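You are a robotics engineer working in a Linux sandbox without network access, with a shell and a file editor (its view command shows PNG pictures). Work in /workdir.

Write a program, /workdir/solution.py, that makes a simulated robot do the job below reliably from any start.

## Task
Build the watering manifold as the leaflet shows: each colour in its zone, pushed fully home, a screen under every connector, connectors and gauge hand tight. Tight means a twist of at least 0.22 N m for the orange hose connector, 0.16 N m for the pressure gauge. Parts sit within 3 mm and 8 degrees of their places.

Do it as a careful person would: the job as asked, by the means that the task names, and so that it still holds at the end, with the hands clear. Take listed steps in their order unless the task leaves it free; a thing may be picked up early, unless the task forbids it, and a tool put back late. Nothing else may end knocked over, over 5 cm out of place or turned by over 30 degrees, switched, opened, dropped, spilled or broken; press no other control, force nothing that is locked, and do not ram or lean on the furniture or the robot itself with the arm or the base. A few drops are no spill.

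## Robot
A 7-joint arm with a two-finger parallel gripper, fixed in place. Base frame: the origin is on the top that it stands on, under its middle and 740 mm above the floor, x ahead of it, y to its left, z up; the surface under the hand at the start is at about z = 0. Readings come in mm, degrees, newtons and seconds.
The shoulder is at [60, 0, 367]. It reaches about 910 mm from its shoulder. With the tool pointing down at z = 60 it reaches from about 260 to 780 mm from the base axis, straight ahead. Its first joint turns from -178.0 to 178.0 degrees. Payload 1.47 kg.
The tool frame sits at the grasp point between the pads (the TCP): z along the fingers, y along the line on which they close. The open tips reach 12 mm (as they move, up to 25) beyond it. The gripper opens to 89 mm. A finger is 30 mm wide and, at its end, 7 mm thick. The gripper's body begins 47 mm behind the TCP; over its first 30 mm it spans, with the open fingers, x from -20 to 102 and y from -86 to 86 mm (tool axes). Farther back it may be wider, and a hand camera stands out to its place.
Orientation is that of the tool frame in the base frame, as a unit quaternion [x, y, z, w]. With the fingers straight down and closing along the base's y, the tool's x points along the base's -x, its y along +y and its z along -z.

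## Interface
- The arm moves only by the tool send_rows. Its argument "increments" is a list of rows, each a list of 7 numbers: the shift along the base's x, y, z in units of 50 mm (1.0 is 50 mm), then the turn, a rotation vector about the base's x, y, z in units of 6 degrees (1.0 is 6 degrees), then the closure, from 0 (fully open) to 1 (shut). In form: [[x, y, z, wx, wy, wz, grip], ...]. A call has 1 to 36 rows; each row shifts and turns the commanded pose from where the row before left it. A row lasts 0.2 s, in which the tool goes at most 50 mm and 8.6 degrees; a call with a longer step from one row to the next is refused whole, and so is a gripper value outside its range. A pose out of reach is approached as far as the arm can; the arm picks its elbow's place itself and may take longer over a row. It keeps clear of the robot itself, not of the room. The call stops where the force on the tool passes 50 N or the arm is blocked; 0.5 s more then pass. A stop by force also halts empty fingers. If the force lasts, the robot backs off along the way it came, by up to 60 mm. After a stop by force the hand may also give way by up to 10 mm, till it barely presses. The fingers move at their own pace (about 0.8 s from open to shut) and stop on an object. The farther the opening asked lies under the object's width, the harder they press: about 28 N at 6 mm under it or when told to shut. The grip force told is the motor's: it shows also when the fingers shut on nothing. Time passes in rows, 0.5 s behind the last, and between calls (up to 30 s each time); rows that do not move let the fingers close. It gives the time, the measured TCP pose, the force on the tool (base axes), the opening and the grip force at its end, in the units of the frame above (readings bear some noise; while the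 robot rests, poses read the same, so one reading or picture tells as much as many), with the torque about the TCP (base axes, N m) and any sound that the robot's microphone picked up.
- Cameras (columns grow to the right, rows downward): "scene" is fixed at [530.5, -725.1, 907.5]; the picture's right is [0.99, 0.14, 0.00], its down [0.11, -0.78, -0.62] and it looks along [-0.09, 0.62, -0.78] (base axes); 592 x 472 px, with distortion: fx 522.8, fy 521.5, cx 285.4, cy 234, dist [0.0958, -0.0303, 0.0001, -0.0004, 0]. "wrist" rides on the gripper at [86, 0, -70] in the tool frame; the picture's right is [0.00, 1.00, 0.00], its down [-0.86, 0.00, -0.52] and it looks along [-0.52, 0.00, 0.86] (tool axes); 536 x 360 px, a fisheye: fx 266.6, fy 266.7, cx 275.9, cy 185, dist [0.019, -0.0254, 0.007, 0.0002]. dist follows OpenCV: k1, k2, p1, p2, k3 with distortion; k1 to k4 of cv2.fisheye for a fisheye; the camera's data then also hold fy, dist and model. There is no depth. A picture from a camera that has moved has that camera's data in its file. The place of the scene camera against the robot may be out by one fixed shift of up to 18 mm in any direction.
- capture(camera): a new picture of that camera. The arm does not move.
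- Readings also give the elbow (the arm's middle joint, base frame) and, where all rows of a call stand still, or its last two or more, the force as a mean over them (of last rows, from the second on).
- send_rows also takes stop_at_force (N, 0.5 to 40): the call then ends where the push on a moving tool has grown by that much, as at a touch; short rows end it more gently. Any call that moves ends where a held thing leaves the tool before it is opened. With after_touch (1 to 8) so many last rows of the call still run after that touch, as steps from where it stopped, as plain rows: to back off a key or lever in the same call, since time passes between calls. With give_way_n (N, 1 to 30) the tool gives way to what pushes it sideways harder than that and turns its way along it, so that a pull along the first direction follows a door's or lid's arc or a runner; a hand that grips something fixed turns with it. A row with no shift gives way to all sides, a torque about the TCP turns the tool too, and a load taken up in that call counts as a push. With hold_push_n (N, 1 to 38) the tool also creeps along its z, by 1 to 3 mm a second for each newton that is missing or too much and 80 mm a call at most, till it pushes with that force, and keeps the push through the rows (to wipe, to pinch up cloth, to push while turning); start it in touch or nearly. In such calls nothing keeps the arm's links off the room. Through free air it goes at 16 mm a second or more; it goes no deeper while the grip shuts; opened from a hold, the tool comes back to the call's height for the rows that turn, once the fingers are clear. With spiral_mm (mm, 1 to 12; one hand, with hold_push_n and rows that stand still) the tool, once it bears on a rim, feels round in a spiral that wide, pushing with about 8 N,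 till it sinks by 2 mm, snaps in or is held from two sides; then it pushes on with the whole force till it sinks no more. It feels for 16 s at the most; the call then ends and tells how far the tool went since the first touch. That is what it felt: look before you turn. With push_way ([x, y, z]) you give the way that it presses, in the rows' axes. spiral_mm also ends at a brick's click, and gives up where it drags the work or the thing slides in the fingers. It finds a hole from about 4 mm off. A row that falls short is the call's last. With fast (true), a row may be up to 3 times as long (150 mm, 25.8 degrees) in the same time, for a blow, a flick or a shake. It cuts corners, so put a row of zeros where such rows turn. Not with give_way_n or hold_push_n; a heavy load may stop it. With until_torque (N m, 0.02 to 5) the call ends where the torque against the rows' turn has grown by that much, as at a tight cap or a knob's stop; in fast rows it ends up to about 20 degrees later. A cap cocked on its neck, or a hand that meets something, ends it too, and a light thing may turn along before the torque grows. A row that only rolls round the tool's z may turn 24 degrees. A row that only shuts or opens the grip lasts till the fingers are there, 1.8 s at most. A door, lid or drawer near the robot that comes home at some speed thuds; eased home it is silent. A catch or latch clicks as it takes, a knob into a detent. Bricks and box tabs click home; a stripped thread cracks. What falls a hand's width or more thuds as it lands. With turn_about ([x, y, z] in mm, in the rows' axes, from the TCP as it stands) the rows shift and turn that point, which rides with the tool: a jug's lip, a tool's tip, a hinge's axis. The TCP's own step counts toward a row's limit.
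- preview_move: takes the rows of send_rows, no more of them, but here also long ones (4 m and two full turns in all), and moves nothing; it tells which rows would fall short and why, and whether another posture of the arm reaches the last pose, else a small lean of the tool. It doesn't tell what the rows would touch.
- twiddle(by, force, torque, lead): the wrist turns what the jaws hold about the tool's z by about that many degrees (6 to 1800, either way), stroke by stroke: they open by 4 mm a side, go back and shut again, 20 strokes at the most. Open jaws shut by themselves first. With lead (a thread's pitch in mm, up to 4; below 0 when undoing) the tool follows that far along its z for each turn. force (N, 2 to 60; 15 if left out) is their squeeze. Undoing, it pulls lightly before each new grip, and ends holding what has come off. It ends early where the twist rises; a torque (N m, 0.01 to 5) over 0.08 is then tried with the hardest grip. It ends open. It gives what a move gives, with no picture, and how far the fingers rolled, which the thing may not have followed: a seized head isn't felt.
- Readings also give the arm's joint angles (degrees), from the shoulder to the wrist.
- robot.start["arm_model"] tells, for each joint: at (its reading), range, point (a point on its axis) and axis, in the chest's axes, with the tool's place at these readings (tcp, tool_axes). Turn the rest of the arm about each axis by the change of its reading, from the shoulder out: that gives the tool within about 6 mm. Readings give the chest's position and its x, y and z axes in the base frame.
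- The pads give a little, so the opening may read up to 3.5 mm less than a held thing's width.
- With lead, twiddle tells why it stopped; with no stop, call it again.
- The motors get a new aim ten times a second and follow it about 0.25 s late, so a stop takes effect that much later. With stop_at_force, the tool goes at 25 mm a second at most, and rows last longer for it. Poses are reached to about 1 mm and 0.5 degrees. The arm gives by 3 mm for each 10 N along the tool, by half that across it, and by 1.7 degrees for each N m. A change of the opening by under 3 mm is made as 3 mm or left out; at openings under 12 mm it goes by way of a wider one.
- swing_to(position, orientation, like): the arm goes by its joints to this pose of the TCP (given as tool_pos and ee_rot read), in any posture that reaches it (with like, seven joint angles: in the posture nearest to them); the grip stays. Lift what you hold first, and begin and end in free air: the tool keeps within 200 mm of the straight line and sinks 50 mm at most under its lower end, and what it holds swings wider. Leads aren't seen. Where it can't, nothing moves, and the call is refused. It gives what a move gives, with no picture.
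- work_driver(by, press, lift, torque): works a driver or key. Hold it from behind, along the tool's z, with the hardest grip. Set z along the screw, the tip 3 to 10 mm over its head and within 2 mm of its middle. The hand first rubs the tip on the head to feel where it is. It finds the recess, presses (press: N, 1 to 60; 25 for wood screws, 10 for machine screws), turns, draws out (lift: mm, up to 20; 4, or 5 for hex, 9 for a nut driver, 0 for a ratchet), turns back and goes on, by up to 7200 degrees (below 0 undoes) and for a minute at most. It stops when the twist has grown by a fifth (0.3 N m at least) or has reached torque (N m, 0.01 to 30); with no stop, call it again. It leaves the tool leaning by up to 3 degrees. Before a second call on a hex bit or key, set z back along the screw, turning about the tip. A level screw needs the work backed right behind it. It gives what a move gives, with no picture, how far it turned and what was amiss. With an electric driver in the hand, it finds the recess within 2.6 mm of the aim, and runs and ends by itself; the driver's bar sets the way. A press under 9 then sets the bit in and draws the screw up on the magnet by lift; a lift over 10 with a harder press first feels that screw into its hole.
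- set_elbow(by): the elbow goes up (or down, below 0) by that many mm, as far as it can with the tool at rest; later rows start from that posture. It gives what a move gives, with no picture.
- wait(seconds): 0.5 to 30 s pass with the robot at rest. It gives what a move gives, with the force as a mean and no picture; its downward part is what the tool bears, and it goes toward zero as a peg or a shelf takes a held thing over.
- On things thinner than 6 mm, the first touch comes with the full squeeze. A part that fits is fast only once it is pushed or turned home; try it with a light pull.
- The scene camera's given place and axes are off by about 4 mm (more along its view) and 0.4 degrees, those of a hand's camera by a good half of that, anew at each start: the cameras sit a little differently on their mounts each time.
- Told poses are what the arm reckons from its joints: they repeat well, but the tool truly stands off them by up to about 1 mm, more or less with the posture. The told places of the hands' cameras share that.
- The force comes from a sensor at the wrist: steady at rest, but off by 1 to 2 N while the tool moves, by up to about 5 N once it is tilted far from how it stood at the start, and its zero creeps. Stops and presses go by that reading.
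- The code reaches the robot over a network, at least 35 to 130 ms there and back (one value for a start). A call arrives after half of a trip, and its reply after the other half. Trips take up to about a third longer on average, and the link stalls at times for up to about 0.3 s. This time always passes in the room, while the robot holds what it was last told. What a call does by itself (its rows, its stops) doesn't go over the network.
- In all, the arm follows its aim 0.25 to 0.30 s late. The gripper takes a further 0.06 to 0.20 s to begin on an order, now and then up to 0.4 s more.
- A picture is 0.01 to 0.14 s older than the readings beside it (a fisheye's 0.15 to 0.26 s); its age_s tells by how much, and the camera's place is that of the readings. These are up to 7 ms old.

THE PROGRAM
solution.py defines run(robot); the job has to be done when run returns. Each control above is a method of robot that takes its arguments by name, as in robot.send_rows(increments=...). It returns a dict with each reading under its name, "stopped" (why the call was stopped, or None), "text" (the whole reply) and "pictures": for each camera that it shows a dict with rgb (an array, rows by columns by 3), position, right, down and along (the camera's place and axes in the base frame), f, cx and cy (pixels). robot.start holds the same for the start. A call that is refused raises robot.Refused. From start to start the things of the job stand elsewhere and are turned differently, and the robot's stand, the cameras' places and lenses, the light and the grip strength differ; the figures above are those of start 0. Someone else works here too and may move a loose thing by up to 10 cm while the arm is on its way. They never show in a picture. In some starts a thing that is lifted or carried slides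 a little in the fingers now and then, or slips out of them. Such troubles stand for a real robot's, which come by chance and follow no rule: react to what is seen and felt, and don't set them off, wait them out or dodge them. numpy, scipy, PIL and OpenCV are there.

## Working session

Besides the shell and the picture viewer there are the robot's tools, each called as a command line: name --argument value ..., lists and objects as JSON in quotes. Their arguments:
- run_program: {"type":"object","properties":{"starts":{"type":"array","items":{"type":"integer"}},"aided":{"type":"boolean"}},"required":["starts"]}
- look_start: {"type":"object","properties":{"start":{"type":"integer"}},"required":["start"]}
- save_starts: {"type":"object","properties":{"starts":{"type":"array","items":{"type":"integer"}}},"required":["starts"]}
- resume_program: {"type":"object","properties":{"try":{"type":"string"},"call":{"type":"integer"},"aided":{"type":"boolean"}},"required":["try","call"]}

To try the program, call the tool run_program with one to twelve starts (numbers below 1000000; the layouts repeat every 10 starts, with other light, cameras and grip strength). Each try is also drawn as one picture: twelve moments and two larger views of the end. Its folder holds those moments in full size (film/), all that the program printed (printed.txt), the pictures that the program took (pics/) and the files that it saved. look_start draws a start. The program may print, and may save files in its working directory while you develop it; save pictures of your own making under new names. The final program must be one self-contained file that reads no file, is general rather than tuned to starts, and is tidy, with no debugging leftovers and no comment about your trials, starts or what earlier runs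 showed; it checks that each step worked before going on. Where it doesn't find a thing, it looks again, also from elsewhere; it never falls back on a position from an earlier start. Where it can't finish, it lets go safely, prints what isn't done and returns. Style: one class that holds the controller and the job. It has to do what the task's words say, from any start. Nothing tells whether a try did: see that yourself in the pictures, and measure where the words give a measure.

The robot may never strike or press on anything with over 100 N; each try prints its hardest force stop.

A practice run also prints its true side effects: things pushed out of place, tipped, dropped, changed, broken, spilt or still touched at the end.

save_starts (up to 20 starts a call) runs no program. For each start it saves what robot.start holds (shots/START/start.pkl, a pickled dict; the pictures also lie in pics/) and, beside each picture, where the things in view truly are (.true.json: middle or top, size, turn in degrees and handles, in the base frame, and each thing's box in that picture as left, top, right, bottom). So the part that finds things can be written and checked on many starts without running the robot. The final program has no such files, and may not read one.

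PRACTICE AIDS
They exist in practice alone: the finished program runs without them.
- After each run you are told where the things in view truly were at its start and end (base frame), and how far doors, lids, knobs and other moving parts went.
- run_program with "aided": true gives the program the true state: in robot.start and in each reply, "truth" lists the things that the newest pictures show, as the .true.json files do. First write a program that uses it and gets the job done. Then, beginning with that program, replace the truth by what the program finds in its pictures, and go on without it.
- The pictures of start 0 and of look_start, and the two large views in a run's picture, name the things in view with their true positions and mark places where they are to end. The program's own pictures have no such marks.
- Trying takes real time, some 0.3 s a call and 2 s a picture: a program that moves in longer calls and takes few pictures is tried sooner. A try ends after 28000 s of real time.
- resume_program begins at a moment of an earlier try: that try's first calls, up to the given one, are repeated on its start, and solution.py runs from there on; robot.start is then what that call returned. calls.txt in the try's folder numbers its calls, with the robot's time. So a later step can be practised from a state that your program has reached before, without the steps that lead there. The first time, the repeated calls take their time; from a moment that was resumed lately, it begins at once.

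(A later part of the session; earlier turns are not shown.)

View /workdir/v/a.png

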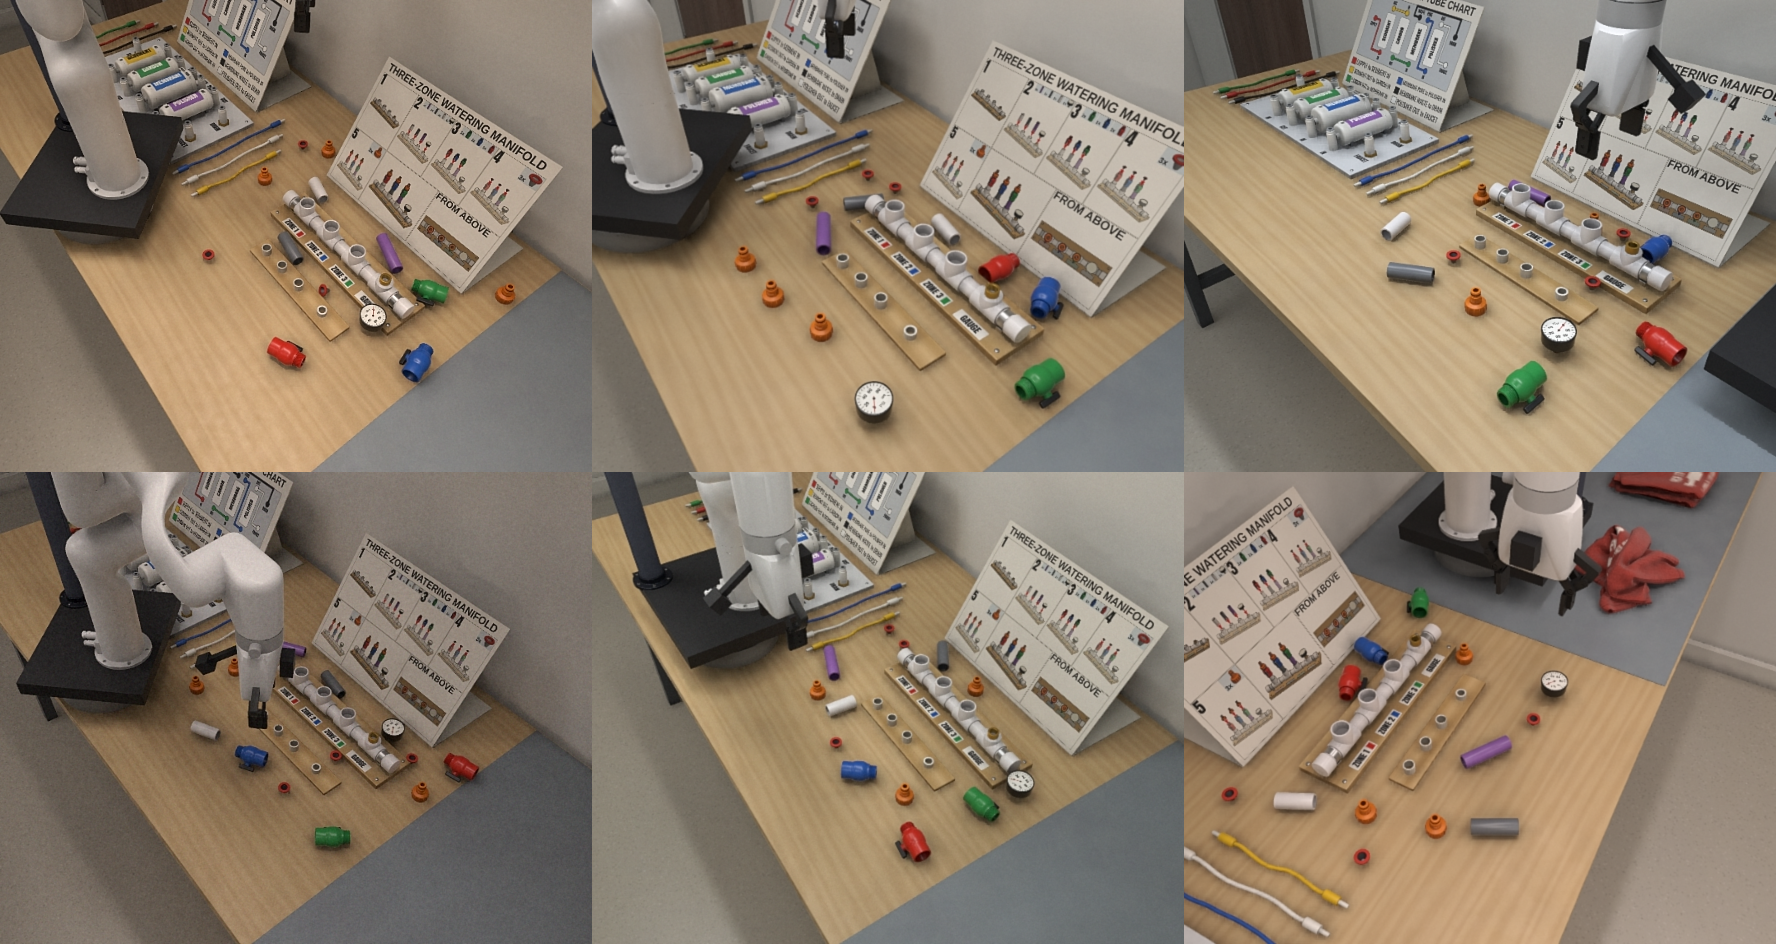

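View /workdir/v/b.png

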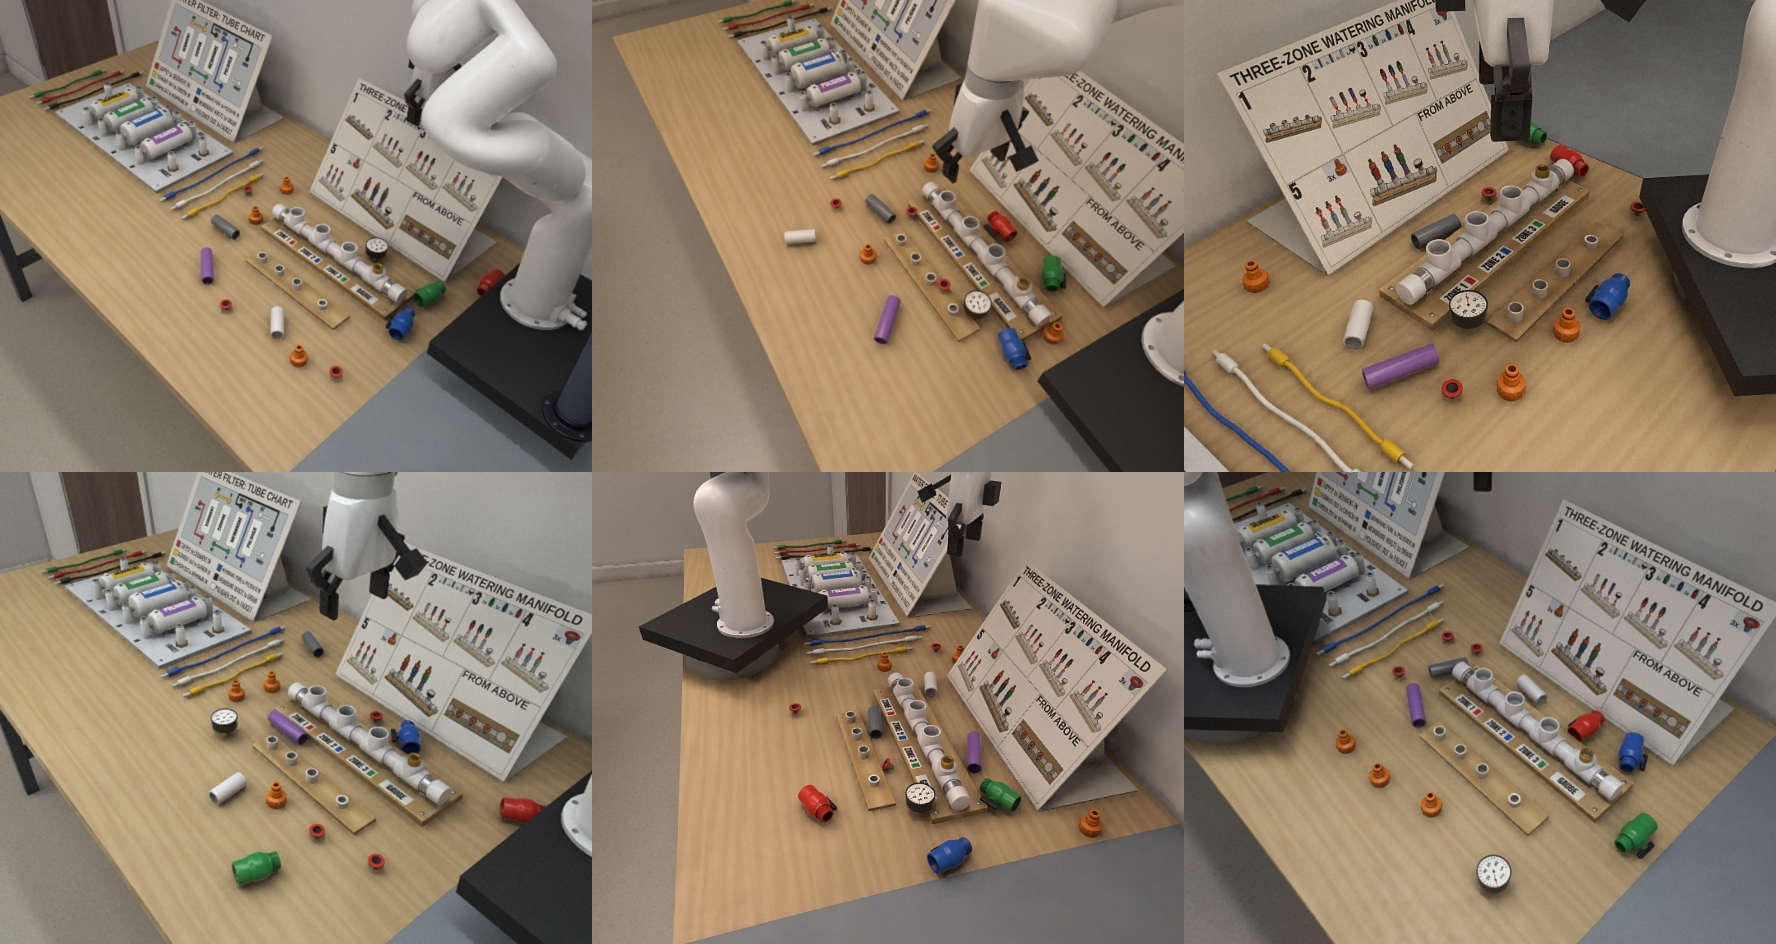

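```bash
cd /workdir; python3 -c "
import cv2, numpy as np
a=cv2.imread('shots/8/pics/000_scene.png')[0:300,20:340]
b=cv2.imread('shots/11/pics/000_scene.png')[20:320,290:592]
cv2.imwrite('v/a.png',np.hstack([cv2.resize(x,None,fx=3,fy=3,interpolation=cv2.INTER_CUBIC) for x in (a,b)]))
"
python3 - <<'E'
import json,pickle
for i in range(20):
    d=pickle.load(open(f'/workdir/shots/{i}/start.pkl','rb'))
    s=d['pictures']['scene'];w=d['pictures']['wrist']
    print(i,d['tool_pos'],d['ee_rot'],d['joint angles'],s['position'],s['f'],s['dist'][:2],w['f'],w['cx'],w['cy'],w['dist'],w['position']-d['tool_pos'])
names=set()
for i in range(20):
  for c in ('scene','wrist'):
    d=json.load(open(f'/workdir/shots/{i}/pics/000_{c}.true.json'))
    for t in d['things']:
        if t['name'] not in names: names.add(t['name']); print(i,t)
E
```

```text
0 [418.1, 287.2, 339.9] [0.001, 1.0, -0.001, 0.0] [32.5, -2.4, 6.2, 117.5, 0.2, 65.0, -141.4] [ 530.5 -725.1  907.5] 522.8 [ 0.0958 -0.0303] 266.6 275.9 185.0 [ 0.019  -0.0254  0.007   0.0002] [-86.7  -0.6  69.3]
1 [332.9, 221.7, 271.1] [0.0, 1.0, 0.001, 0.0] [46.1, -19.1, -6.8, 145.8, -2.7, 53.1, -138.7] [ 553.4 -749.5  694. ] 560.9 [ 0.0958 -0.0303] 266.6 275.9 185.0 [ 0.019  -0.0254  0.007   0.0002] [-86.8  -1.1  69.1]
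2 [366.3, 137.3, 277.0] [0.0, 1.0, 0.0, 0.0] [61.1, -27.7, -35.0, 147.3, -18.5, 57.4, -140.5] [-16.1 752.4 637.1] 574.4 [ 0.0958 -0.0303] 266.6 275.9 185.0 [ 0.019  -0.0254  0.007   0.0002] [-86.4  -0.6  69.3]
3 [423.4, -277.3, 282.0] [-0.001, 1.0, 0.0, 0.0] [-36.1, 0.5, -1.3, 124.2, 0.0, 55.3, 142.6] [  551.4 -1022.4  1124.8] 642.6 [ 0.0958 -0.0303] 266.6 275.9 185.0 [ 0.019  -0.0254  0.007   0.0002] [-86.9  -0.9  69.1]
4 [-34.7, -429.6, 356.6] [0.0, 1.0, -0.001, 0.0] [-104.8, -6.7, 2.2, 119.5, 0.3, 67.2, 77.3] [ -330.9 -1174.1  1020.4] 642.6 [ 0.0958 -0.0303] 266.6 275.9 185.0 [ 0.019  -0.0254  0.007   0.0002] [-86.8  -0.9  69.1]
5 [436.0, 308.4, 315.6] [0.0, 1.0, 0.0, 0.0] [32.3, 3.8, 7.2, 114.4, -0.5, 61.8, -140.3] [1042.9  529.4  882.9] 587.4 [ 0.0958 -0.0303] 266.6 275.9 185.0 [ 0.019  -0.0254  0.007   0.0002] [-86.8  -0.8  69.4]
6 [443.7, -133.7, 292.6] [0.001, 1.0, -0.002, 0.001] [-106.9, -51.3, 72.1, 129.5, 49.4, 77.4, 121.9] [-215.5  893.6 1028. ] 642.6 [ 0.0958 -0.0303] 266.6 275.9 185.0 [ 0.019  -0.0254  0.007   0.0002] [-86.8  -0.4  68.8]
7 [433.4, 155.6, 271.8] [0.0, 1.0, 0.001, 0.001] [70.7, -12.4, -46.7, 135.6, -11.2, 53.4, -148.5] [ -9.9 593.5 865.1] 505.0 [ 0.0958 -0.0303] 266.6 275.9 185.0 [ 0.019  -0.0254  0.007   0.0002] [-86.7  -0.8  69.2]
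8 [377.1, 106.1, 372.9] [0.0, 1.0, 0.0, 0.0] [65.5, -36.8, -37.1, 134.8, -21.8, 77.0, -140.5] [446.  599.4 656.8] 642.6 [ 0.0958 -0.0303] 266.6 275.9 185.0 [ 0.019  -0.0254  0.007   0.0002] [-86.6  -1.2  69.4]
9 [444.5, 121.3, 334.2] [0.001, 1.0, 0.0, 0.0] [94.6, -36.8, -64.6, 127.2, -34.3, 73.7, -133.8] [-91.5 676.6 731.9] 595.5 [ 0.0958 -0.0303] 266.6 275.9 185.0 [ 0.019  -0.0254  0.007   0.0002] [-87.6  -0.8  68.6]
10 [476.8, 240.1, 293.3] [0.001, 1.0, 0.0, 0.0] [11.3, 4.4, 19.0, 117.8, -1.7, 58.2, -148.8] [ 853.2 -793.9  707.8] 529.4 [ 0.0958 -0.0303] 266.6 275.9 185.0 [ 0.019  -0.0254  0.007   0.0002] [-86.3  -0.8  69.3]
11 [453.9, 281.4, 314.8] [0.0, 1.0, 0.0, 0.0] [25.1, 3.5, 10.7, 115.0, -0.7, 61.6, -143.9] [ 473.4 -708.7  817.2] 568.5 [ 0.0958 -0.0303] 266.6 275.9 185.0 [ 0.019  -0.0254  0.007   0.0002] [-86.7  -0.7  69.4]
12 [302.2, 371.6, 270.4] [-0.001, 1.0, 0.0, 0.0] [49.9, -1.1, 7.0, 127.9, 0.1, 53.1, -123.3] [1022.3  320.   782. ] 517.7 [ 0.0958 -0.0303] 266.6 275.9 185.0 [ 0.019  -0.0254  0.007   0.0002] [-86.8  -0.7  69.4]
13 [442.8, 135.2, 327.7] [-0.002, 1.0, -0.001, 0.001] [95.3, -33.9, -64.9, 127.8, -32.4, 71.2, -133.9] [ 604.6 -842.5  795.4] 526.9 [ 0.0958 -0.0303] 266.6 275.9 185.0 [ 0.019  -0.0254  0.007   0.0002] [-86.9  -0.9  69.1]
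14 [358.8, -235.2, 344.2] [0.0, 1.0, 0.0, 0.0] [-54.0, -18.4, 14.3, 132.2, 4.9, 65.8, 137.5] [ -370.8 -1004.6   591.9] 562.5 [ 0.0958 -0.0303] 266.6 275.9 185.0 [ 0.019  -0.0254  0.007   0.0002] [-86.5  -0.9  69.2]
15 [227.9, 423.1, 324.7] [0.0, 1.0, -0.001, 0.0] [63.1, -2.4, 5.2, 120.0, 0.3, 62.4, -111.9] [1340.8  931.2  869.5] 642.6 [ 0.0958 -0.0303] 266.6 275.9 185.0 [ 0.019  -0.0254  0.007   0.0002] [-86.4  -0.5  69.2]
16 [451.8, -101.7, 289.9] [0.0, 1.0, 0.0, 0.0] [-103.4, -54.2, 72.1, 129.7, 51.8, 79.6, 124.6] [1138.6  428.8  801.9] 623.2 [ 0.0958 -0.0303] 266.6 275.9 185.0 [ 0.019  -0.0254  0.007   0.0002] [-86.8  -0.8  69.2]
17 [339.8, 364.7, 351.0] [0.0, 1.0, 0.0, 0.0] [45.2, -2.7, 7.2, 116.0, 0.4, 66.7, -127.8] [930.2 596.2 824.6] 587.7 [ 0.0958 -0.0303] 266.6 275.9 185.0 [ 0.019  -0.0254  0.007   0.0002] [-86.6  -0.6  69.5]
18 [453.4, -93.8, 303.6] [-0.001, 1.0, 0.0, 0.0] [-102.2, -54.3, 70.3, 128.4, 50.6, 81.5, 126.0] [-312.8 -339.9  682.9] 631.0 [ 0.0958 -0.0303] 266.6 275.9 185.0 [ 0.019  -0.0254  0.007   0.0002] [-86.6  -1.1  69.3]
19 [459.1, -61.4, 309.0] [0.0, 1.0, 0.001, 0.0] [-96.7, -52.7, 69.6, 128.1, 49.1, 81.1, 131.6] [1001.   504.1  888.8] 507.5 [ 0.0958 -0.0303] 266.6 275.9 185.0 [ 0.019  -0.0254  0.007   0.0002] [-87.   -1.2  69.3]
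0 {'name': 'filter screen', 'centre': [271.0, -112.0, 9.0], 'size': [25.0, 25.0, 18.0], 'yaw': -98.0, 'tilt': 0, 'foot_top_z': [0.0, 18.0], 'box': [202, 249, 214, 260]}
0 {'name': 'white riser', 'centre': [481.0, 110.0, 13.0], 'size': [27.0, 27.0, 62.0], 'yaw': 27.0, 'tilt': 90, 'foot_top_z': [0.0, 27.0], 'box': [308, 177, 329, 203]}
0 {'name': 'red shut-off valve', 'centre': [469.0, -308.0, 16.0], 'size': [39.0, 53.0, 66.0], 'yaw': 68.0, 'tilt': 90, 'foot_top_z': [-14.0, 46.0], 'box': [267, 337, 306, 368]}
0 {'name': 'orange hose connector', 'centre': [349.0, 134.0, 20.0], 'size': [35.0, 35.0, 40.0], 'yaw': 77.0, 'tilt': 0, 'foot_top_z': [0.0, 40.0], 'box': [258, 167, 272, 186]}
0 {'name': 'grey riser', 'centre': [439.0, -69.0, 13.0], 'size': [27.0, 27.0, 76.0], 'yaw': 34.0, 'tilt': 90, 'foot_top_z': [0.0, 27.0], 'box': [277, 232, 304, 265]}
0 {'name': 'blue shut-off valve', 'centre': [698.0, -292.0, 16.0], 'size': [39.0, 53.0, 66.0], 'yaw': 153.0, 'tilt': 90, 'foot_top_z': [-14.0, 46.0], 'box': [399, 343, 434, 383]}
0 {'name': 'purple riser', 'centre': [648.0, -52.0, 13.0], 'size': [27.0, 27.0, 90.0], 'yaw': 22.0, 'tilt': 90, 'foot_top_z': [0.0, 27.0], 'box': [376, 233, 403, 274]}
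0 {'name': 'green shut-off valve', 'centre': [725.0, -144.0, 19.0], 'size': [39.0, 53.0, 66.0], 'yaw': -105.0, 'tilt': 90, 'foot_top_z': [-1.0, 40.0], 'box': [411, 279, 449, 307]}
0 {'name': 'pressure gauge', 'centre': [617.0, -225.0, 22.0], 'size': [50.0, 50.0, 43.0], 'yaw': -131.0, 'tilt': 0, 'foot_top_z': [0.0, 43.0], 'box': [359, 303, 387, 332]}
0 {'name': 'white stem plug', 'centre': [353.0, 282.0, 7.0], 'size': [14.0, 14.0, 44.0], 'yaw': 135.0, 'tilt': 90, 'foot_top_z': [0.0, 14.0], 'box': [267, 134, 283, 144]}
0 {'name': 'blue stem plug', 'centre': [349.0, 342.0, 7.0], 'size': [14.0, 14.0, 44.0], 'yaw': 135.0, 'tilt': 90, 'foot_top_z': [0.0, 14.0], 'box': [270, 119, 285, 128]}
0 {'name': 'yellow stem plug', 'centre': [356.0, 222.0, 7.0], 'size': [14.0, 14.0, 44.0], 'yaw': 135.0, 'tilt': 90, 'foot_top_z': [0.0, 14.0], 'box': [265, 149, 281, 160]}
1 {'name': 'white tube', 'centre': [263.0, 192.0, 4.0], 'corners': [[187.0, 117.0, 7.0], [187.0, 117.0, 7.0], [339.0, 268.0, 7.0], [339.0, 268.0, 7.0]], 'top_z': 7.0, 'box': [173, 149, 262, 185]}
2 {'name': 'plywood screen holder', 'centre': [460.0, 183.0, 11.0], 'size': [270.0, 50.0, 25.0], 'yaw': 180.0, 'tilt': 0, 'foot_top_z': [-2.0, 23.0], 'box': [275, 234, 414, 326]}
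2 {'name': 'manifold leaflet', 'centre': [460.0, -166.0, 131.0], 'size': [420.0, 193.0, 265.0], 'yaw': -180.0, 'tilt': 0, 'foot_top_z': [-2.0, 263.0], 'box': [346, 54, 597, 268]}
7 {'name': 'yellow tube', 'centre': [755.0, 148.0, 3.0], 'corners': [[755.0, 235.0, 5.0], [755.0, 235.0, 5.0], [755.0, 61.0, 5.0], [755.0, 61.0, 5.0]], 'top_z': 5.0, 'box': [255, 146, 317, 173]}
15 {'name': 'unfolded red t-shirt', 'centre': [-68.0, 333.0, 26.0], 'corners': [[-102.0, 457.0, 6.0], [-202.0, 326.0, 30.0], [-33.0, 219.0, 3.0], [81.0, 346.0, 8.0]], 'top_z': 81.0, 'own_corners': [[-91.0, 388.0, 6.0], [-44.0, 363.0, 2.0], [-102.0, 324.0, 1.0], [78.0, 335.0, 7.0]], 'lies_open': 0.2, 'neck': [-30.0, 294.0, 2.0], 'box': [417, 162, 514, 226]}
```

View /workdir/v/a.png

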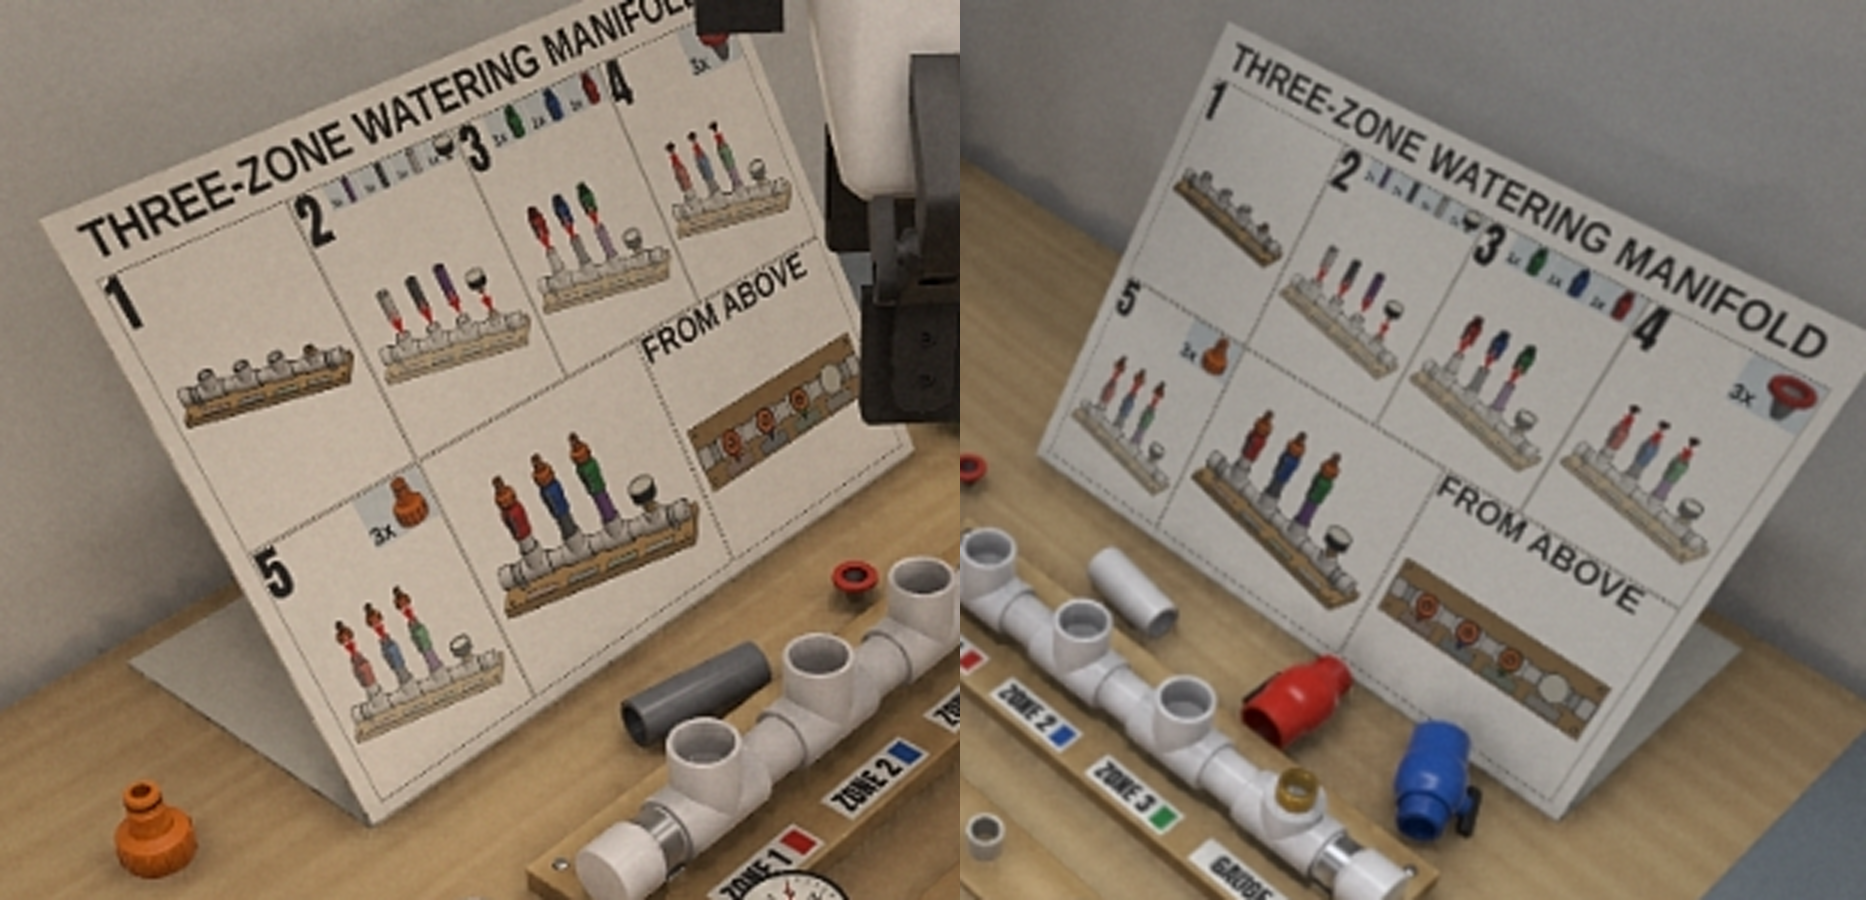

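```bash
cd /workdir; mkdir -p dev; cat > dev/base0.py <<'E'
import numpy as np, time, pickle, os
from scipy.spatial.transform import Rotation as Rot
np.set_printoptions(precision=2, suppress=True, linewidth=200)
def rz(d): return Rot.from_euler('z',d,degrees=True).as_matrix()
def ry(d): return Rot.from_euler('y',d,degrees=True).as_matrix()
def rx(d): return Rot.from_euler('x',d,degrees=True).as_matrix()
DOWN=np.diag([-1.,1,-1])
def tool(az,tilt=0):
    "az: heading of the camera's look; tilt>0: tool points toward the heading (camera under)"
    return rz(az)@ry(-tilt)@DOWN
class B:
    def __init__(s,robot):
        s.robot=robot; s.grip=0; s.up(robot.start)
        s.grip=max(0,1-robot.start['finger_gap']/88.8)
    def up(s,r):
        s.r=r
        if 'tool_pos' in r:
            s.p=np.array(r['tool_pos'],float); s.R=Rot.from_quat(r['ee_rot']).as_matrix()
        return r
    def rows(s,p,R,grip,step=45,turn=8,n=None):
        d=np.array(p,float)-s.p; w=Rot.from_matrix(R@s.R.T).as_rotvec(degrees=True)
        n=n or max(1,int(np.ceil(max(np.linalg.norm(d)/step,np.linalg.norm(w)/turn))))
        return [[*(d/n/50),*(w/n/6),grip]]*n
    def move(s,p=None,R=None,grip=None,step=45,turn=8,**k):
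        p=s.p if p is None else p; R=s.R if R is None else R
        if grip is not None: s.grip=grip
        rows=[[float(x) for x in r] for r in s.rows(p,R,s.grip,step,turn)]
        for i in range(0,len(rows),36):
            r=s.up(s.robot.send_rows(increments=rows[i:i+36],**k))
            if r['stopped']: print('STOP',r['stopped']); break
        return r
    def still(s,n=3,grip=None,**k):
        if grip is not None: s.grip=grip
        return s.up(s.robot.send_rows(increments=[[0,0,0,0,0,0,float(s.grip)]]*n,**k))
    def cap(s,c='wrist'):
        return s.robot.capture(camera=c)
    def camto(s,pt,dist,az,tilt):
        R=tool(az,tilt); al=R@np.array([-.5165,0,.8562]); c=np.array(pt)-al*dist
        return s.move(c-R@np.array([86.5,0,-69.3]),R)
    def show(s,t=''):
        r=s.r; print(t,'t',r['clock'],r['tool_pos'],r['ee_rot'],'F',r['contact_force'],'T',r['torque'],'gap',r['finger_gap'],r['grasp_force'],r['joint angles'],r['stopped'])
E
cat dev/base0.py > solution.py; cat >> solution.py <<'E'
def run(robot):
    b=B(robot); print(os.getcwd(), os.listdir('.'))
    print(robot.start.get('truth'))
    r=b.move([460,150,300]); print(r['text']); print(r.keys(), r['pictures'].keys())
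    r=b.move([460,150,300],tool(-90,0)); b.show()
    r=b.cap(); print(r['text'], r.keys())
    for pt,d in (([460,-150,130],300),([540,-150,150],170),([380,-150,150],170),([460,-110,70],190),([340,-110,70],190)):
        b.camto(pt,d,-90,10); b.show(); b.cap()
    b.move([460,100,250],tool(-90,0))
    for x in (580,500,420,340):
        b.move([x,95,130],tool(-90,0)); b.show(); b.cap()
    for p in ([317,270,80],[294,366,80],[459,296,80],[570,243,70],[587,323,70]):
        b.move(np.array(p)+[0,15,60]); b.move(np.array(p)+[0,15,0]); b.show(); b.cap(); b.move(np.array(p)+[0,15,60])
    b.move([500,300,200])
    for g in (0,.2,.4,.6,.8,1):
        b.still(6,g); b.show(g); b.cap()
    rows=b.rows([900,0,50],tool(0),0)
    print(robot.preview_move(increments=[[float(x) for x in r] for r in rows]))
E
```

```text
(no output)
```

run_program --starts '[2]' --aided true

```text
start 2: the program ran to its end; ended at 54 s after 56 calls; force stops 0; side effects: none; picture: runs/003_start2/film.png
truly, at the start (base frame, mm): filter screen middle [570.0, 243.0, 7.0], turned 10.0 degrees; filter screen middle [363.0, 126.0, 7.0], turned -149.0 degrees; filter screen middle [407.0, -24.0, 7.0], turned -169.0 degrees; white riser middle [711.0, 258.0, 11.0], turned -162.0 degrees; red shut-off valve middle [218.0, 172.0, 14.0], turned 81.0 degrees; orange hose connector middle [460.0, -5.0, 18.0], turned -70.0 degrees; grey riser middle [587.0, 323.0, 11.0], turned -55.0 degrees; blue shut-off valve middle [346.0, -20.0, 14.0], turned 1.0 degrees; orange hose connector middle [675.0, 72.0, 18.0], turned 149.0 degrees; purple riser middle [618.0, -6.0, 11.0], turned 94.0 degrees; green shut-off valve middle [294.0, 366.0, 14.0], turned 180.0 degrees; orange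 hose connector middle [459.0, 296.0, 18.0], turned 144.0 degrees; pressure gauge middle [317.0, 270.0, 20.0], turned 60.0 degrees; plywood screen holder middle [460.0, 183.0, 11.0], turned 180.0 degrees; manifold leaflet middle [460.0, -166.0, 131.0], turned -180.0 degrees
truly, at the end (base frame, mm): filter screen middle [570.0, 243.0, 7.0], turned 10.0 degrees; filter screen middle [363.0, 126.0, 7.0], turned -149.0 degrees; filter screen middle [407.0, -24.0, 7.0], turned -169.0 degrees; white riser middle [711.0, 258.0, 11.0], turned -162.0 degrees; red shut-off valve middle [218.0, 172.0, 14.0], turned 81.0 degrees; orange hose connector middle [460.0, -5.0, 18.0], turned -70.0 degrees; grey riser middle [587.0, 323.0, 11.0], turned -55.0 degrees; blue shut-off valve middle [346.0, -20.0, 14.0], turned 1.0 degrees; orange hose connector middle [675.0, 72.0, 18.0], turned 149.0 degrees; purple riser middle [618.0, -6.0, 11.0], turned 94.0 degrees; green shut-off valve middle [294.0, 366.0, 14.0], turned 180.0 degrees; orange hose connector middle [459.0, 296.0, 18.0], turned 144.0 degrees; pressure gauge middle [390.0, 302.0, 20.0], turned 167.0 degrees; plywood screen holder middle [460.0, 183.0, 11.0], turned 180.0 degrees; yellow stem plug middle [805.0, 205.0, 5.0], turned 0.0 degrees; white stem plug middle [850.0, 205.0, 5.0], turned 0.0 degrees
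 the last pose from here)', 'would fall short': 'row 9, 10, 11, 12 (row 9: the arm is stretched; short by 26.0 mm and 4.0 degrees; no clear posture reaches the last pose from here)', 'truth': [{'name': 'filter screen', 'centre': [570.0, 243.0, 7.0], 'size': [25.0, 25.0, 18.0], 'yaw': 10.0, 'tilt': 0, 'foot_top_z': [-2.0, 16.0]}, {'name': 'filter screen', 'centre': [363.0, 126.0, 7.0], 'size': [25.0, 25.0, 18.0], 'yaw': -149.0, 'tilt': 0, 'foot_top_z': [-2.0, 16.0]}, {'name': 'filter screen', 'centre': [407.0, -24.0, 7.0], 'size': [25.0, 25.0, 18.0], 'yaw': -169.0, 'tilt': 0, 'foot_top_z': [-2.0, 16.0]}, {'name': 'white riser', 'centre': [711.0, 258.0, 11.0], 'size': [27.0, 27.0, 62.0], 'yaw': -162.0, 'tilt': 90, 'foot_top_z': [-2.0, 25.0]}, {'name': 'red shut-off valve', 'centre': [218.0, 172.0, 14.0], 'size': [39.0, 53.0, 66.0], 'yaw': 81.0, 'tilt': 90, 'foot_top_z': [-16.0, 44.0]}, {'name': 'orange hose connector', 'centre': [460.0, -5.0, 18.0], 'size': [35.0, 35.0, 40.0], 'yaw': -70.0, 'tilt': 0, 'foot_top_z': [-2.0, 38.0]}, {'name': 'grey riser', 'centre': [587.0, 323.0, 11.0], 'size': [27.0, 27.0, 76.0], 'yaw': -55.0, 'tilt': 90, 'foot_top_z': [-2.0, 25.0]}, {'name': 'blue shut-off valve', 'centre': [346.0, -20.0, 14.0], 'size': [39.0, 53.0, 66.0], 'yaw': 1.0, 'tilt': 90, 'foot_top_z': [-16.0, 44.0]}, {'name': 'orange hose connector', 'centre': [675.0, 72.0, 18.0], 'size': [35.0, 35.0, 40.0], 'yaw': 149.0, 'tilt': 0, 'foot_top_z': [-2.0, 38.0]}, {'name': 'purple riser', 'centre': [618.0, -6.0, 11.0], 'size': [27.0, 27.0, 90.0], 'yaw': 94.0, 'tilt': 90, 'foot_top_z': [-2.0, 25.0]}, {'name': 'green shut-off valve', 'centre': [294.0, 366.0, 14.0], 'size': [39.0, 53.0, 66.0], 'yaw': 180.0, 'tilt': 90, 'foot_top_z': [-16.0, 44.0]}, {'name': 'orange hose connector', 'centre':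 [459.0, 296.0, 18.0], 'size': [35.0, 35.0, 40.0], 'yaw': 144.0, 'tilt': 0, 'foot_top_z': [-2.0, 38.0]}, {'name': 'pressure gauge', 'centre': [390.0, 302.0, 20.0], 'size': [50.0, 50.0, 43.0], 'yaw': 167.0, 'tilt': 180, 'foot_top_z': [-2.0, 41.0]}, {'name': 'plywood screen holder', 'centre': [460.0, 183.0, 11.0], 'size': [270.0, 50.0, 25.0], 'yaw': 180.0, 'tilt': 0, 'foot_top_z': [-2.0, 23.0]}, {'name': 'yellow stem plug', 'centre': [805.0, 205.0, 5.0], 'size': [14.0, 14.0, 44.0], 'yaw': 0.0, 'tilt': 90, 'foot_top_z': [-2.0, 12.0]}, {'name': 'white stem plug', 'centre': [850.0, 205.0, 5.0], 'size': [14.0, 14.0, 44.0], 'yaw': 0.0, 'tilt': 90, 'foot_top_z': [-2.0, 12.0]}], 'pictures': {}}
```

```bash
cd /workdir; ls runs/003_start2 runs/003_start2/pics | head -80; cut -c1-600 runs/003_start2/printed.txt | sed -n '1p;3,80p'; head -20 runs/003_start2/calls.txt
```

```text
runs/003_start2:
calls.txt
film
film.png
pics
printed.txt
solution.py

runs/003_start2/pics:
000_scene.json
000_scene.png
000_wrist.json
000_wrist.png
003_wrist.json
003_wrist.png
006_wrist.json
006_wrist.png
008_wrist.json
008_wrist.png
010_wrist.json
010_wrist.png
012_wrist.json
012_wrist.png
015_wrist.json
015_wrist.png
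018_wrist.json
018_wrist.png
021_wrist.json
021_wrist.png
023_wrist.json
023_wrist.png
025_wrist.json
025_wrist.png
029_wrist.json
029_wrist.png
033_wrist.json
033_wrist.png
038_wrist.json
038_wrist.png
043_wrist.json
043_wrist.png
047_wrist.json
047_wrist.png
052_wrist.json
052_wrist.png
055_wrist.json
055_wrist.png
057_wrist.json
057_wrist.png
059_wrist.json
059_wrist.png
062_wrist.json
062_wrist.png
064_wrist.json
064_wrist.png
/workdir/runs/003_start2 ['.link', 'solution.py', 'printed.txt', 'pics']
clock: 1.2
tool_pos: [460.3, 150.8, 300.3]
ee_rot: [0.0, 1.0, -0.001, -0.002]
contact_force: [-0.4, -0.5, 0.0]
torque: [0.09, -0.06, 0.01]
finger_gap: 88.8
grasp_force: 0.1
joint angles: [65.9, -8.5, -43.7, 128.1, -6.9, 58.4, -153.9]
elbow: [91.0, -19.8, 662.0]
joints allow a turn about the tool's z of: [330.0, -20.0]
chest position: [0.1, 0.1, 367.1]
chest axes: [[1.0, 0.0, 0.0], [0.0, 1.0, 0.0], [0.0, 0.0, 1.0]]
dict_keys(['stopped', 'text', 'clock', 'tool_pos', 'ee_rot', 'contact_force', 'torque', 'finger_gap', 'grasp_force', 'joint angles', 'elbow', "joints allow a turn about the tool's z of", 'chest position', 'chest axes', 'truth', 'pictures']) dict_keys([])
 t 4.2 [460.2, 148.9, 300.0] [0.71, 0.705, -0.001, -0.001] F [-0.1, 0.1, -0.1] T [-0.02, -0.03, 0.01] gap 88.8 0.1 [55.3, -7.6, -33.8, 128.4, -4.9, 58.0, -65.3] None
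taken dict_keys(['stopped', 'text', 'taken', 'truth', 'pictures'])
 t 5.8 [459.6, -50.3, 303.4] [0.702, 0.706, -0.062, 0.062] F [-0.4, -0.1, -0.1] T [0.01, -0.05, 0.0] gap 88.8 0.0 [44.5, -16.1, -43.9, 133.0, -24.1, 61.3, -76.3] None
 t 7.4 [539.9, -136.2, 224.8] [0.703, 0.706, -0.061, 0.062] F [-0.5, 0.1, -0.3] T [-0.04, -0.06, 0.02] gap 88.8 0.1 [36.8, 17.9, -51.5, 121.7, 5.9, 44.7, -107.2] None
 t 8.9 [380.5, -133.8, 224.2] [0.705, 0.703, -0.06, 0.065] F [-0.4, -0.6, -0.3] T [0.09, -0.05, 0.02] gap 88.8 0.0 [32.7, -25.4, -51.1, 151.5, -40.0, 49.2, -78.1] None
 t 10.1 [459.9, -83.3, 160.1] [0.706, 0.703, -0.064, 0.06] F [0.0, -0.2, -0.3] T [0.03, -0.02, 0.01] gap 88.8 0.1 [47.2, 9.7, -54.7, 142.6, -4.1, 30.9, -93.3] None
 t 11.4 [340.0, -81.7, 159.5] [0.703, 0.706, -0.06, 0.063] F [-0.2, -0.6, -0.3] T [0.07, -0.03, 0.02] gap 88.8 0.1 [36.3, -23.2, -53.7, 163.3, -48.9, 38.7, -64.8] None
 t 16.2 [579.7, 96.2, 130.8] [0.707, 0.707, -0.001, -0.002] F [-0.5, 0.0, -0.2] T [0.01, -0.08, 0.0] gap 88.8 0.2 [47.5, 35.3, -39.6, 113.0, 32.6, 43.5, -101.6] None
 t 17.4 [500.0, 94.7, 130.0] [0.707, 0.708, 0.002, -0.001] F [-0.6, -0.2, 0.1] T [0.02, -0.09, 0.01] gap 88.8 0.1 [57.5, 23.5, -44.1, 131.8, 29.7, 34.4, -99.4] None
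 t 18.5 [419.4, 94.7, 130.3] [0.706, 0.708, -0.002, -0.001] F [0.1, -0.3, 0.1] T [0.05, 0.02, 0.0] gap 88.8 0.1 [69.5, 9.3, -52.3, 148.8, 16.4, 26.6, -87.2] None
 t 19.7 [340.4, 95.2, 129.3] [0.707, 0.707, 0.002, 0.001] F [-0.4, -0.1, -0.3] T [0.01, -0.03, 0.01] gap 88.8 0.2 [68.6, -10.3, -55.1, 163.8, -21.6, 23.5, -56.1] None
 t 23.1 [317.6, 285.5, 79.9] [0.708, 0.707, 0.0, 0.0] F [-0.4, 0.1, 0.0] T [-0.01, -0.06, 0.0] gap 88.8 0.1 [82.3, 20.2, -29.4, 144.9, 29.9, 19.8, -64.0] None
 t 27.3 [294.8, 380.5, 79.5] [0.708, 0.707, 0.001, 0.001] F [-0.4, -0.2, 0.0] T [0.03, -0.05, 0.0] gap 88.8 0.0 [89.6, 28.1, -28.4, 131.8, 30.3, 26.2, -53.5] None
 t 30.7 [458.4, 311.2, 79.8] [0.707, 0.707, 0.0, 0.0] F [-0.5, -0.2, 0.2] T [0.02, -0.07, 0.01] gap 88.8 0.0 [68.4, 36.3, -29.9, 118.4, 32.4, 33.4, -74.4] None
 t 34.9 [569.5, 259.6, 70.7] [0.707, 0.707, 0.001, 0.0] F [-0.3, -0.1, -0.2] T [0.02, -0.04, 0.0] gap 88.8 0.0 [53.6, 46.8, -29.6, 101.3, 33.6, 40.8, -84.3] None
 t 38.9 [586.3, 338.5, 70.8] [0.707, 0.707, 0.0, 0.0] F [-0.2, 0.0, 0.0] T [0.0, -0.04, 0.0] gap 88.8 0.1 [54.0, 54.6, -27.6, 85.3, 30.7, 47.6, -74.6] None
0 t 43.1 [500.5, 300.3, 199.7] [0.707, 0.707, 0.001, 0.0] F [-0.1, 0.0, 0.1] T [0.0, 0.01, 0.01] gap 88.8 0.0 [70.2, 26.2, -39.4, 111.4, 21.6, 49.8, -70.5] None
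0.2 t 45.3 [500.5, 300.3, 199.7] [0.707, 0.707, 0.001, 0.0] F [-0.2, -0.1, -0.2] T [0.02, -0.03, 0.01] gap 70.8 0.1 [70.2, 26.2, -39.4, 111.4, 21.6, 49.8, -70.5] None
0.4 t 47.4 [500.5, 300.3, 199.6] [0.707, 0.707, 0.001, 0.0] F [-0.5, 0.2, -0.2] T [-0.03, -0.06, 0.0] gap 52.8 0.0 [70.2, 26.2, -39.4, 111.4, 21.6, 49.8, -70.5] None
0.6 t 49.6 [500.5, 300.3, 199.6] [0.707, 0.707, 0.001, 0.0] F [-0.1, 0.2, -0.2] T [-0.04, -0.02, 0.01] gap 36.0 0.0 [70.2, 26.2, -39.4, 111.4, 21.6, 49.8, -70.5] None
0.8 t 51.9 [500.5, 300.3, 199.6] [0.707, 0.707, 0.001, 0.0] F [-0.1, -0.1, -0.2] T [0.02, -0.01, 0.0] gap 18.0 0.0 [70.2, 26.2, -39.4, 111.4, 21.6, 49.8, -70.5] None
1 t 54.1 [500.5, 300.3, 199.6] [0.707, 0.707, 0.001, 0.0] F [-0.4, -0.2, -0.1] T [0.02, -0.05, 0.0] gap 0.0 22.0 [70.2, 26.2, -39.4, 111.4, 21.6, 49.8, -70.5] None
{'stopped': None, 'text': 'would fall short: row 9, 10, 11, 12 (row 9: the arm is stretched; short by 26.0 mm and 4.0 degrees; no clear posture reaches the last pose from here)', 'would fall short': 'row 9, 10, 11, 12 (row 9: the arm is stretched; short by 26.0 mm and 4.0 degrees; no clear posture reaches the last pose from here)', 'truth': [{'name': 'filter screen', 'centre': [570.0, 243.0, 7.0], 'size': [25.0, 25.0, 18.0], 'yaw': 10.0, 'tilt': 0, 'foot_top_z': [-2.0, 16.0]}, {'name': 'filter screen', 'centre': [363.0, 126.0, 7.0], 'size': [25.0, 25.0, 18.0], 'yaw': -149.0, 'tilt': 0, 'foot_t
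1 1.2 s send_rows
2 4.2 s send_rows
3 4.2 s capture
4 5.8 s send_rows
5 5.9 s capture
6 7.4 s send_rows
7 7.5 s capture
8 8.9 s send_rows
9 8.9 s capture
10 10.1 s send_rows
11 10.2 s capture
12 11.4 s send_rows
13 11.4 s capture
14 14.0 s send_rows
15 16.2 s send_rows
16 16.2 s capture
17 17.4 s send_rows
18 17.4 s capture
19 18.5 s send_rows
20 18.6 s capture
```

View /workdir/runs/003_start2/film.png

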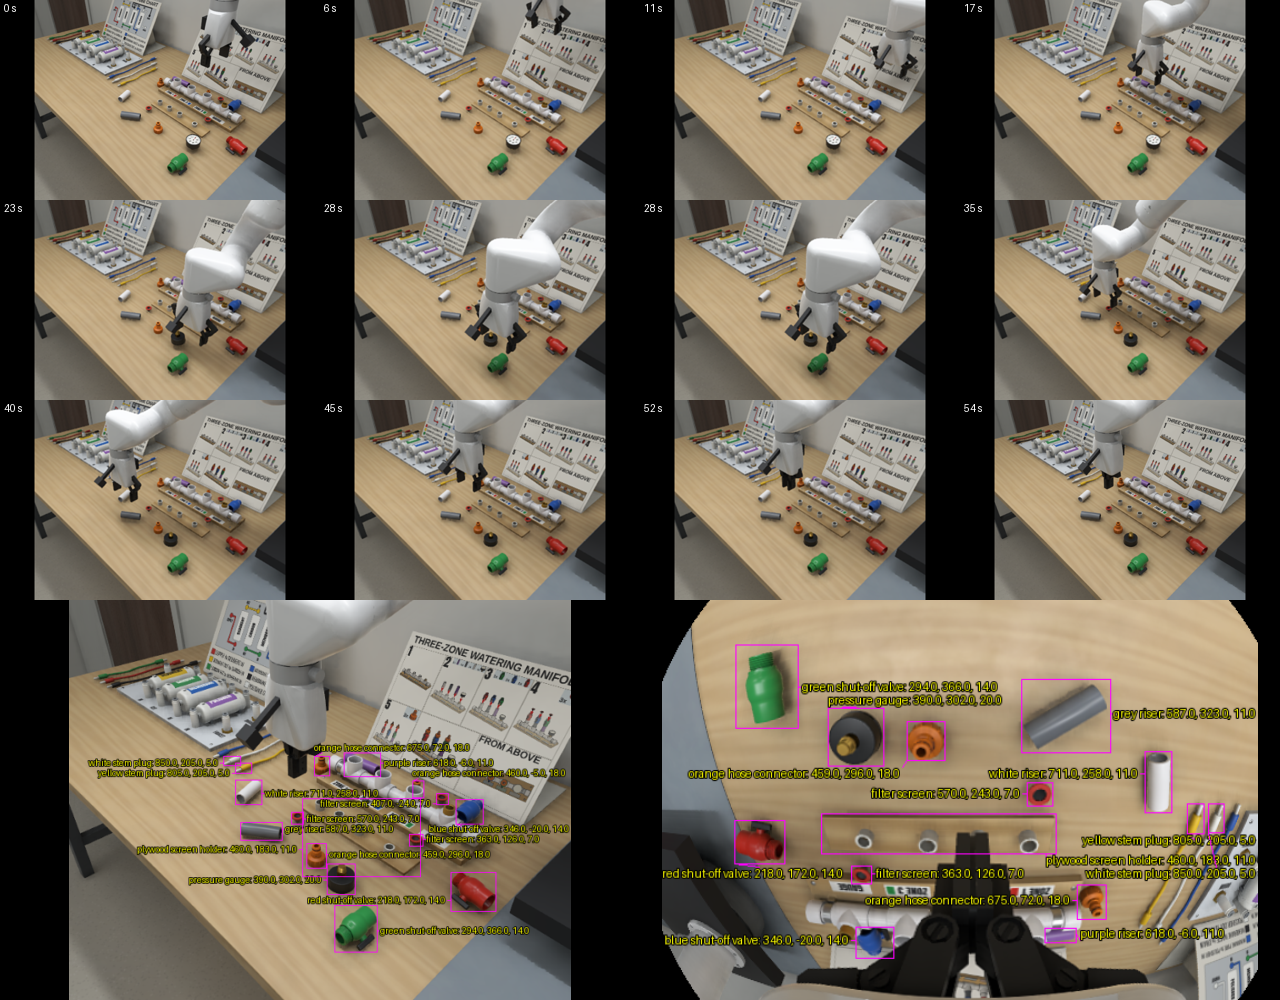

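```bash
cd /workdir; cat > dev/mont.py <<'E'
import sys,cv2,numpy as np,glob
# usage: mont.py out cols scale files...
out,cols,sc=sys.argv[1],int(sys.argv[2]),float(sys.argv[3])
ims=[]
for f in sys.argv[4:]:
    i=cv2.imread(f); i=cv2.resize(i,None,fx=sc,fy=sc,interpolation=cv2.INTER_CUBIC if sc>1 else cv2.INTER_AREA)
    cv2.putText(i,f.split('/')[-1][:12],(3,14),0,.5,(0,255,255),1); ims.append(i)
h=max(i.shape[0] for i in ims);w=max(i.shape[1] for i in ims)
ims=[np.pad(i,((0,h-i.shape[0]),(0,w-i.shape[1]),(0,0))) for i in ims]
while len(ims)%cols: ims.append(np.zeros_like(ims[0]))
cv2.imwrite(out,np.vstack([np.hstack(ims[k:k+cols]) for k in range(0,len(ims),cols)]))
E
P=runs/003_start2/pics; python3 dev/mont.py v/a.png 2 1.7 $P/008_wrist.png $P/010_wrist.png $P/012_wrist.png $P/015_wrist.png;  python3 dev/mont.py v/b.png 3 1.15 $P/018_wrist.png $P/021_wrist.png $P/025_wrist.png $P/029_wrist.png $P/033_wrist.png $P/038_wrist.png $P/043_wrist.png $P/047_wrist.png $P/057_wrist.png
```

```text
(no output)
```

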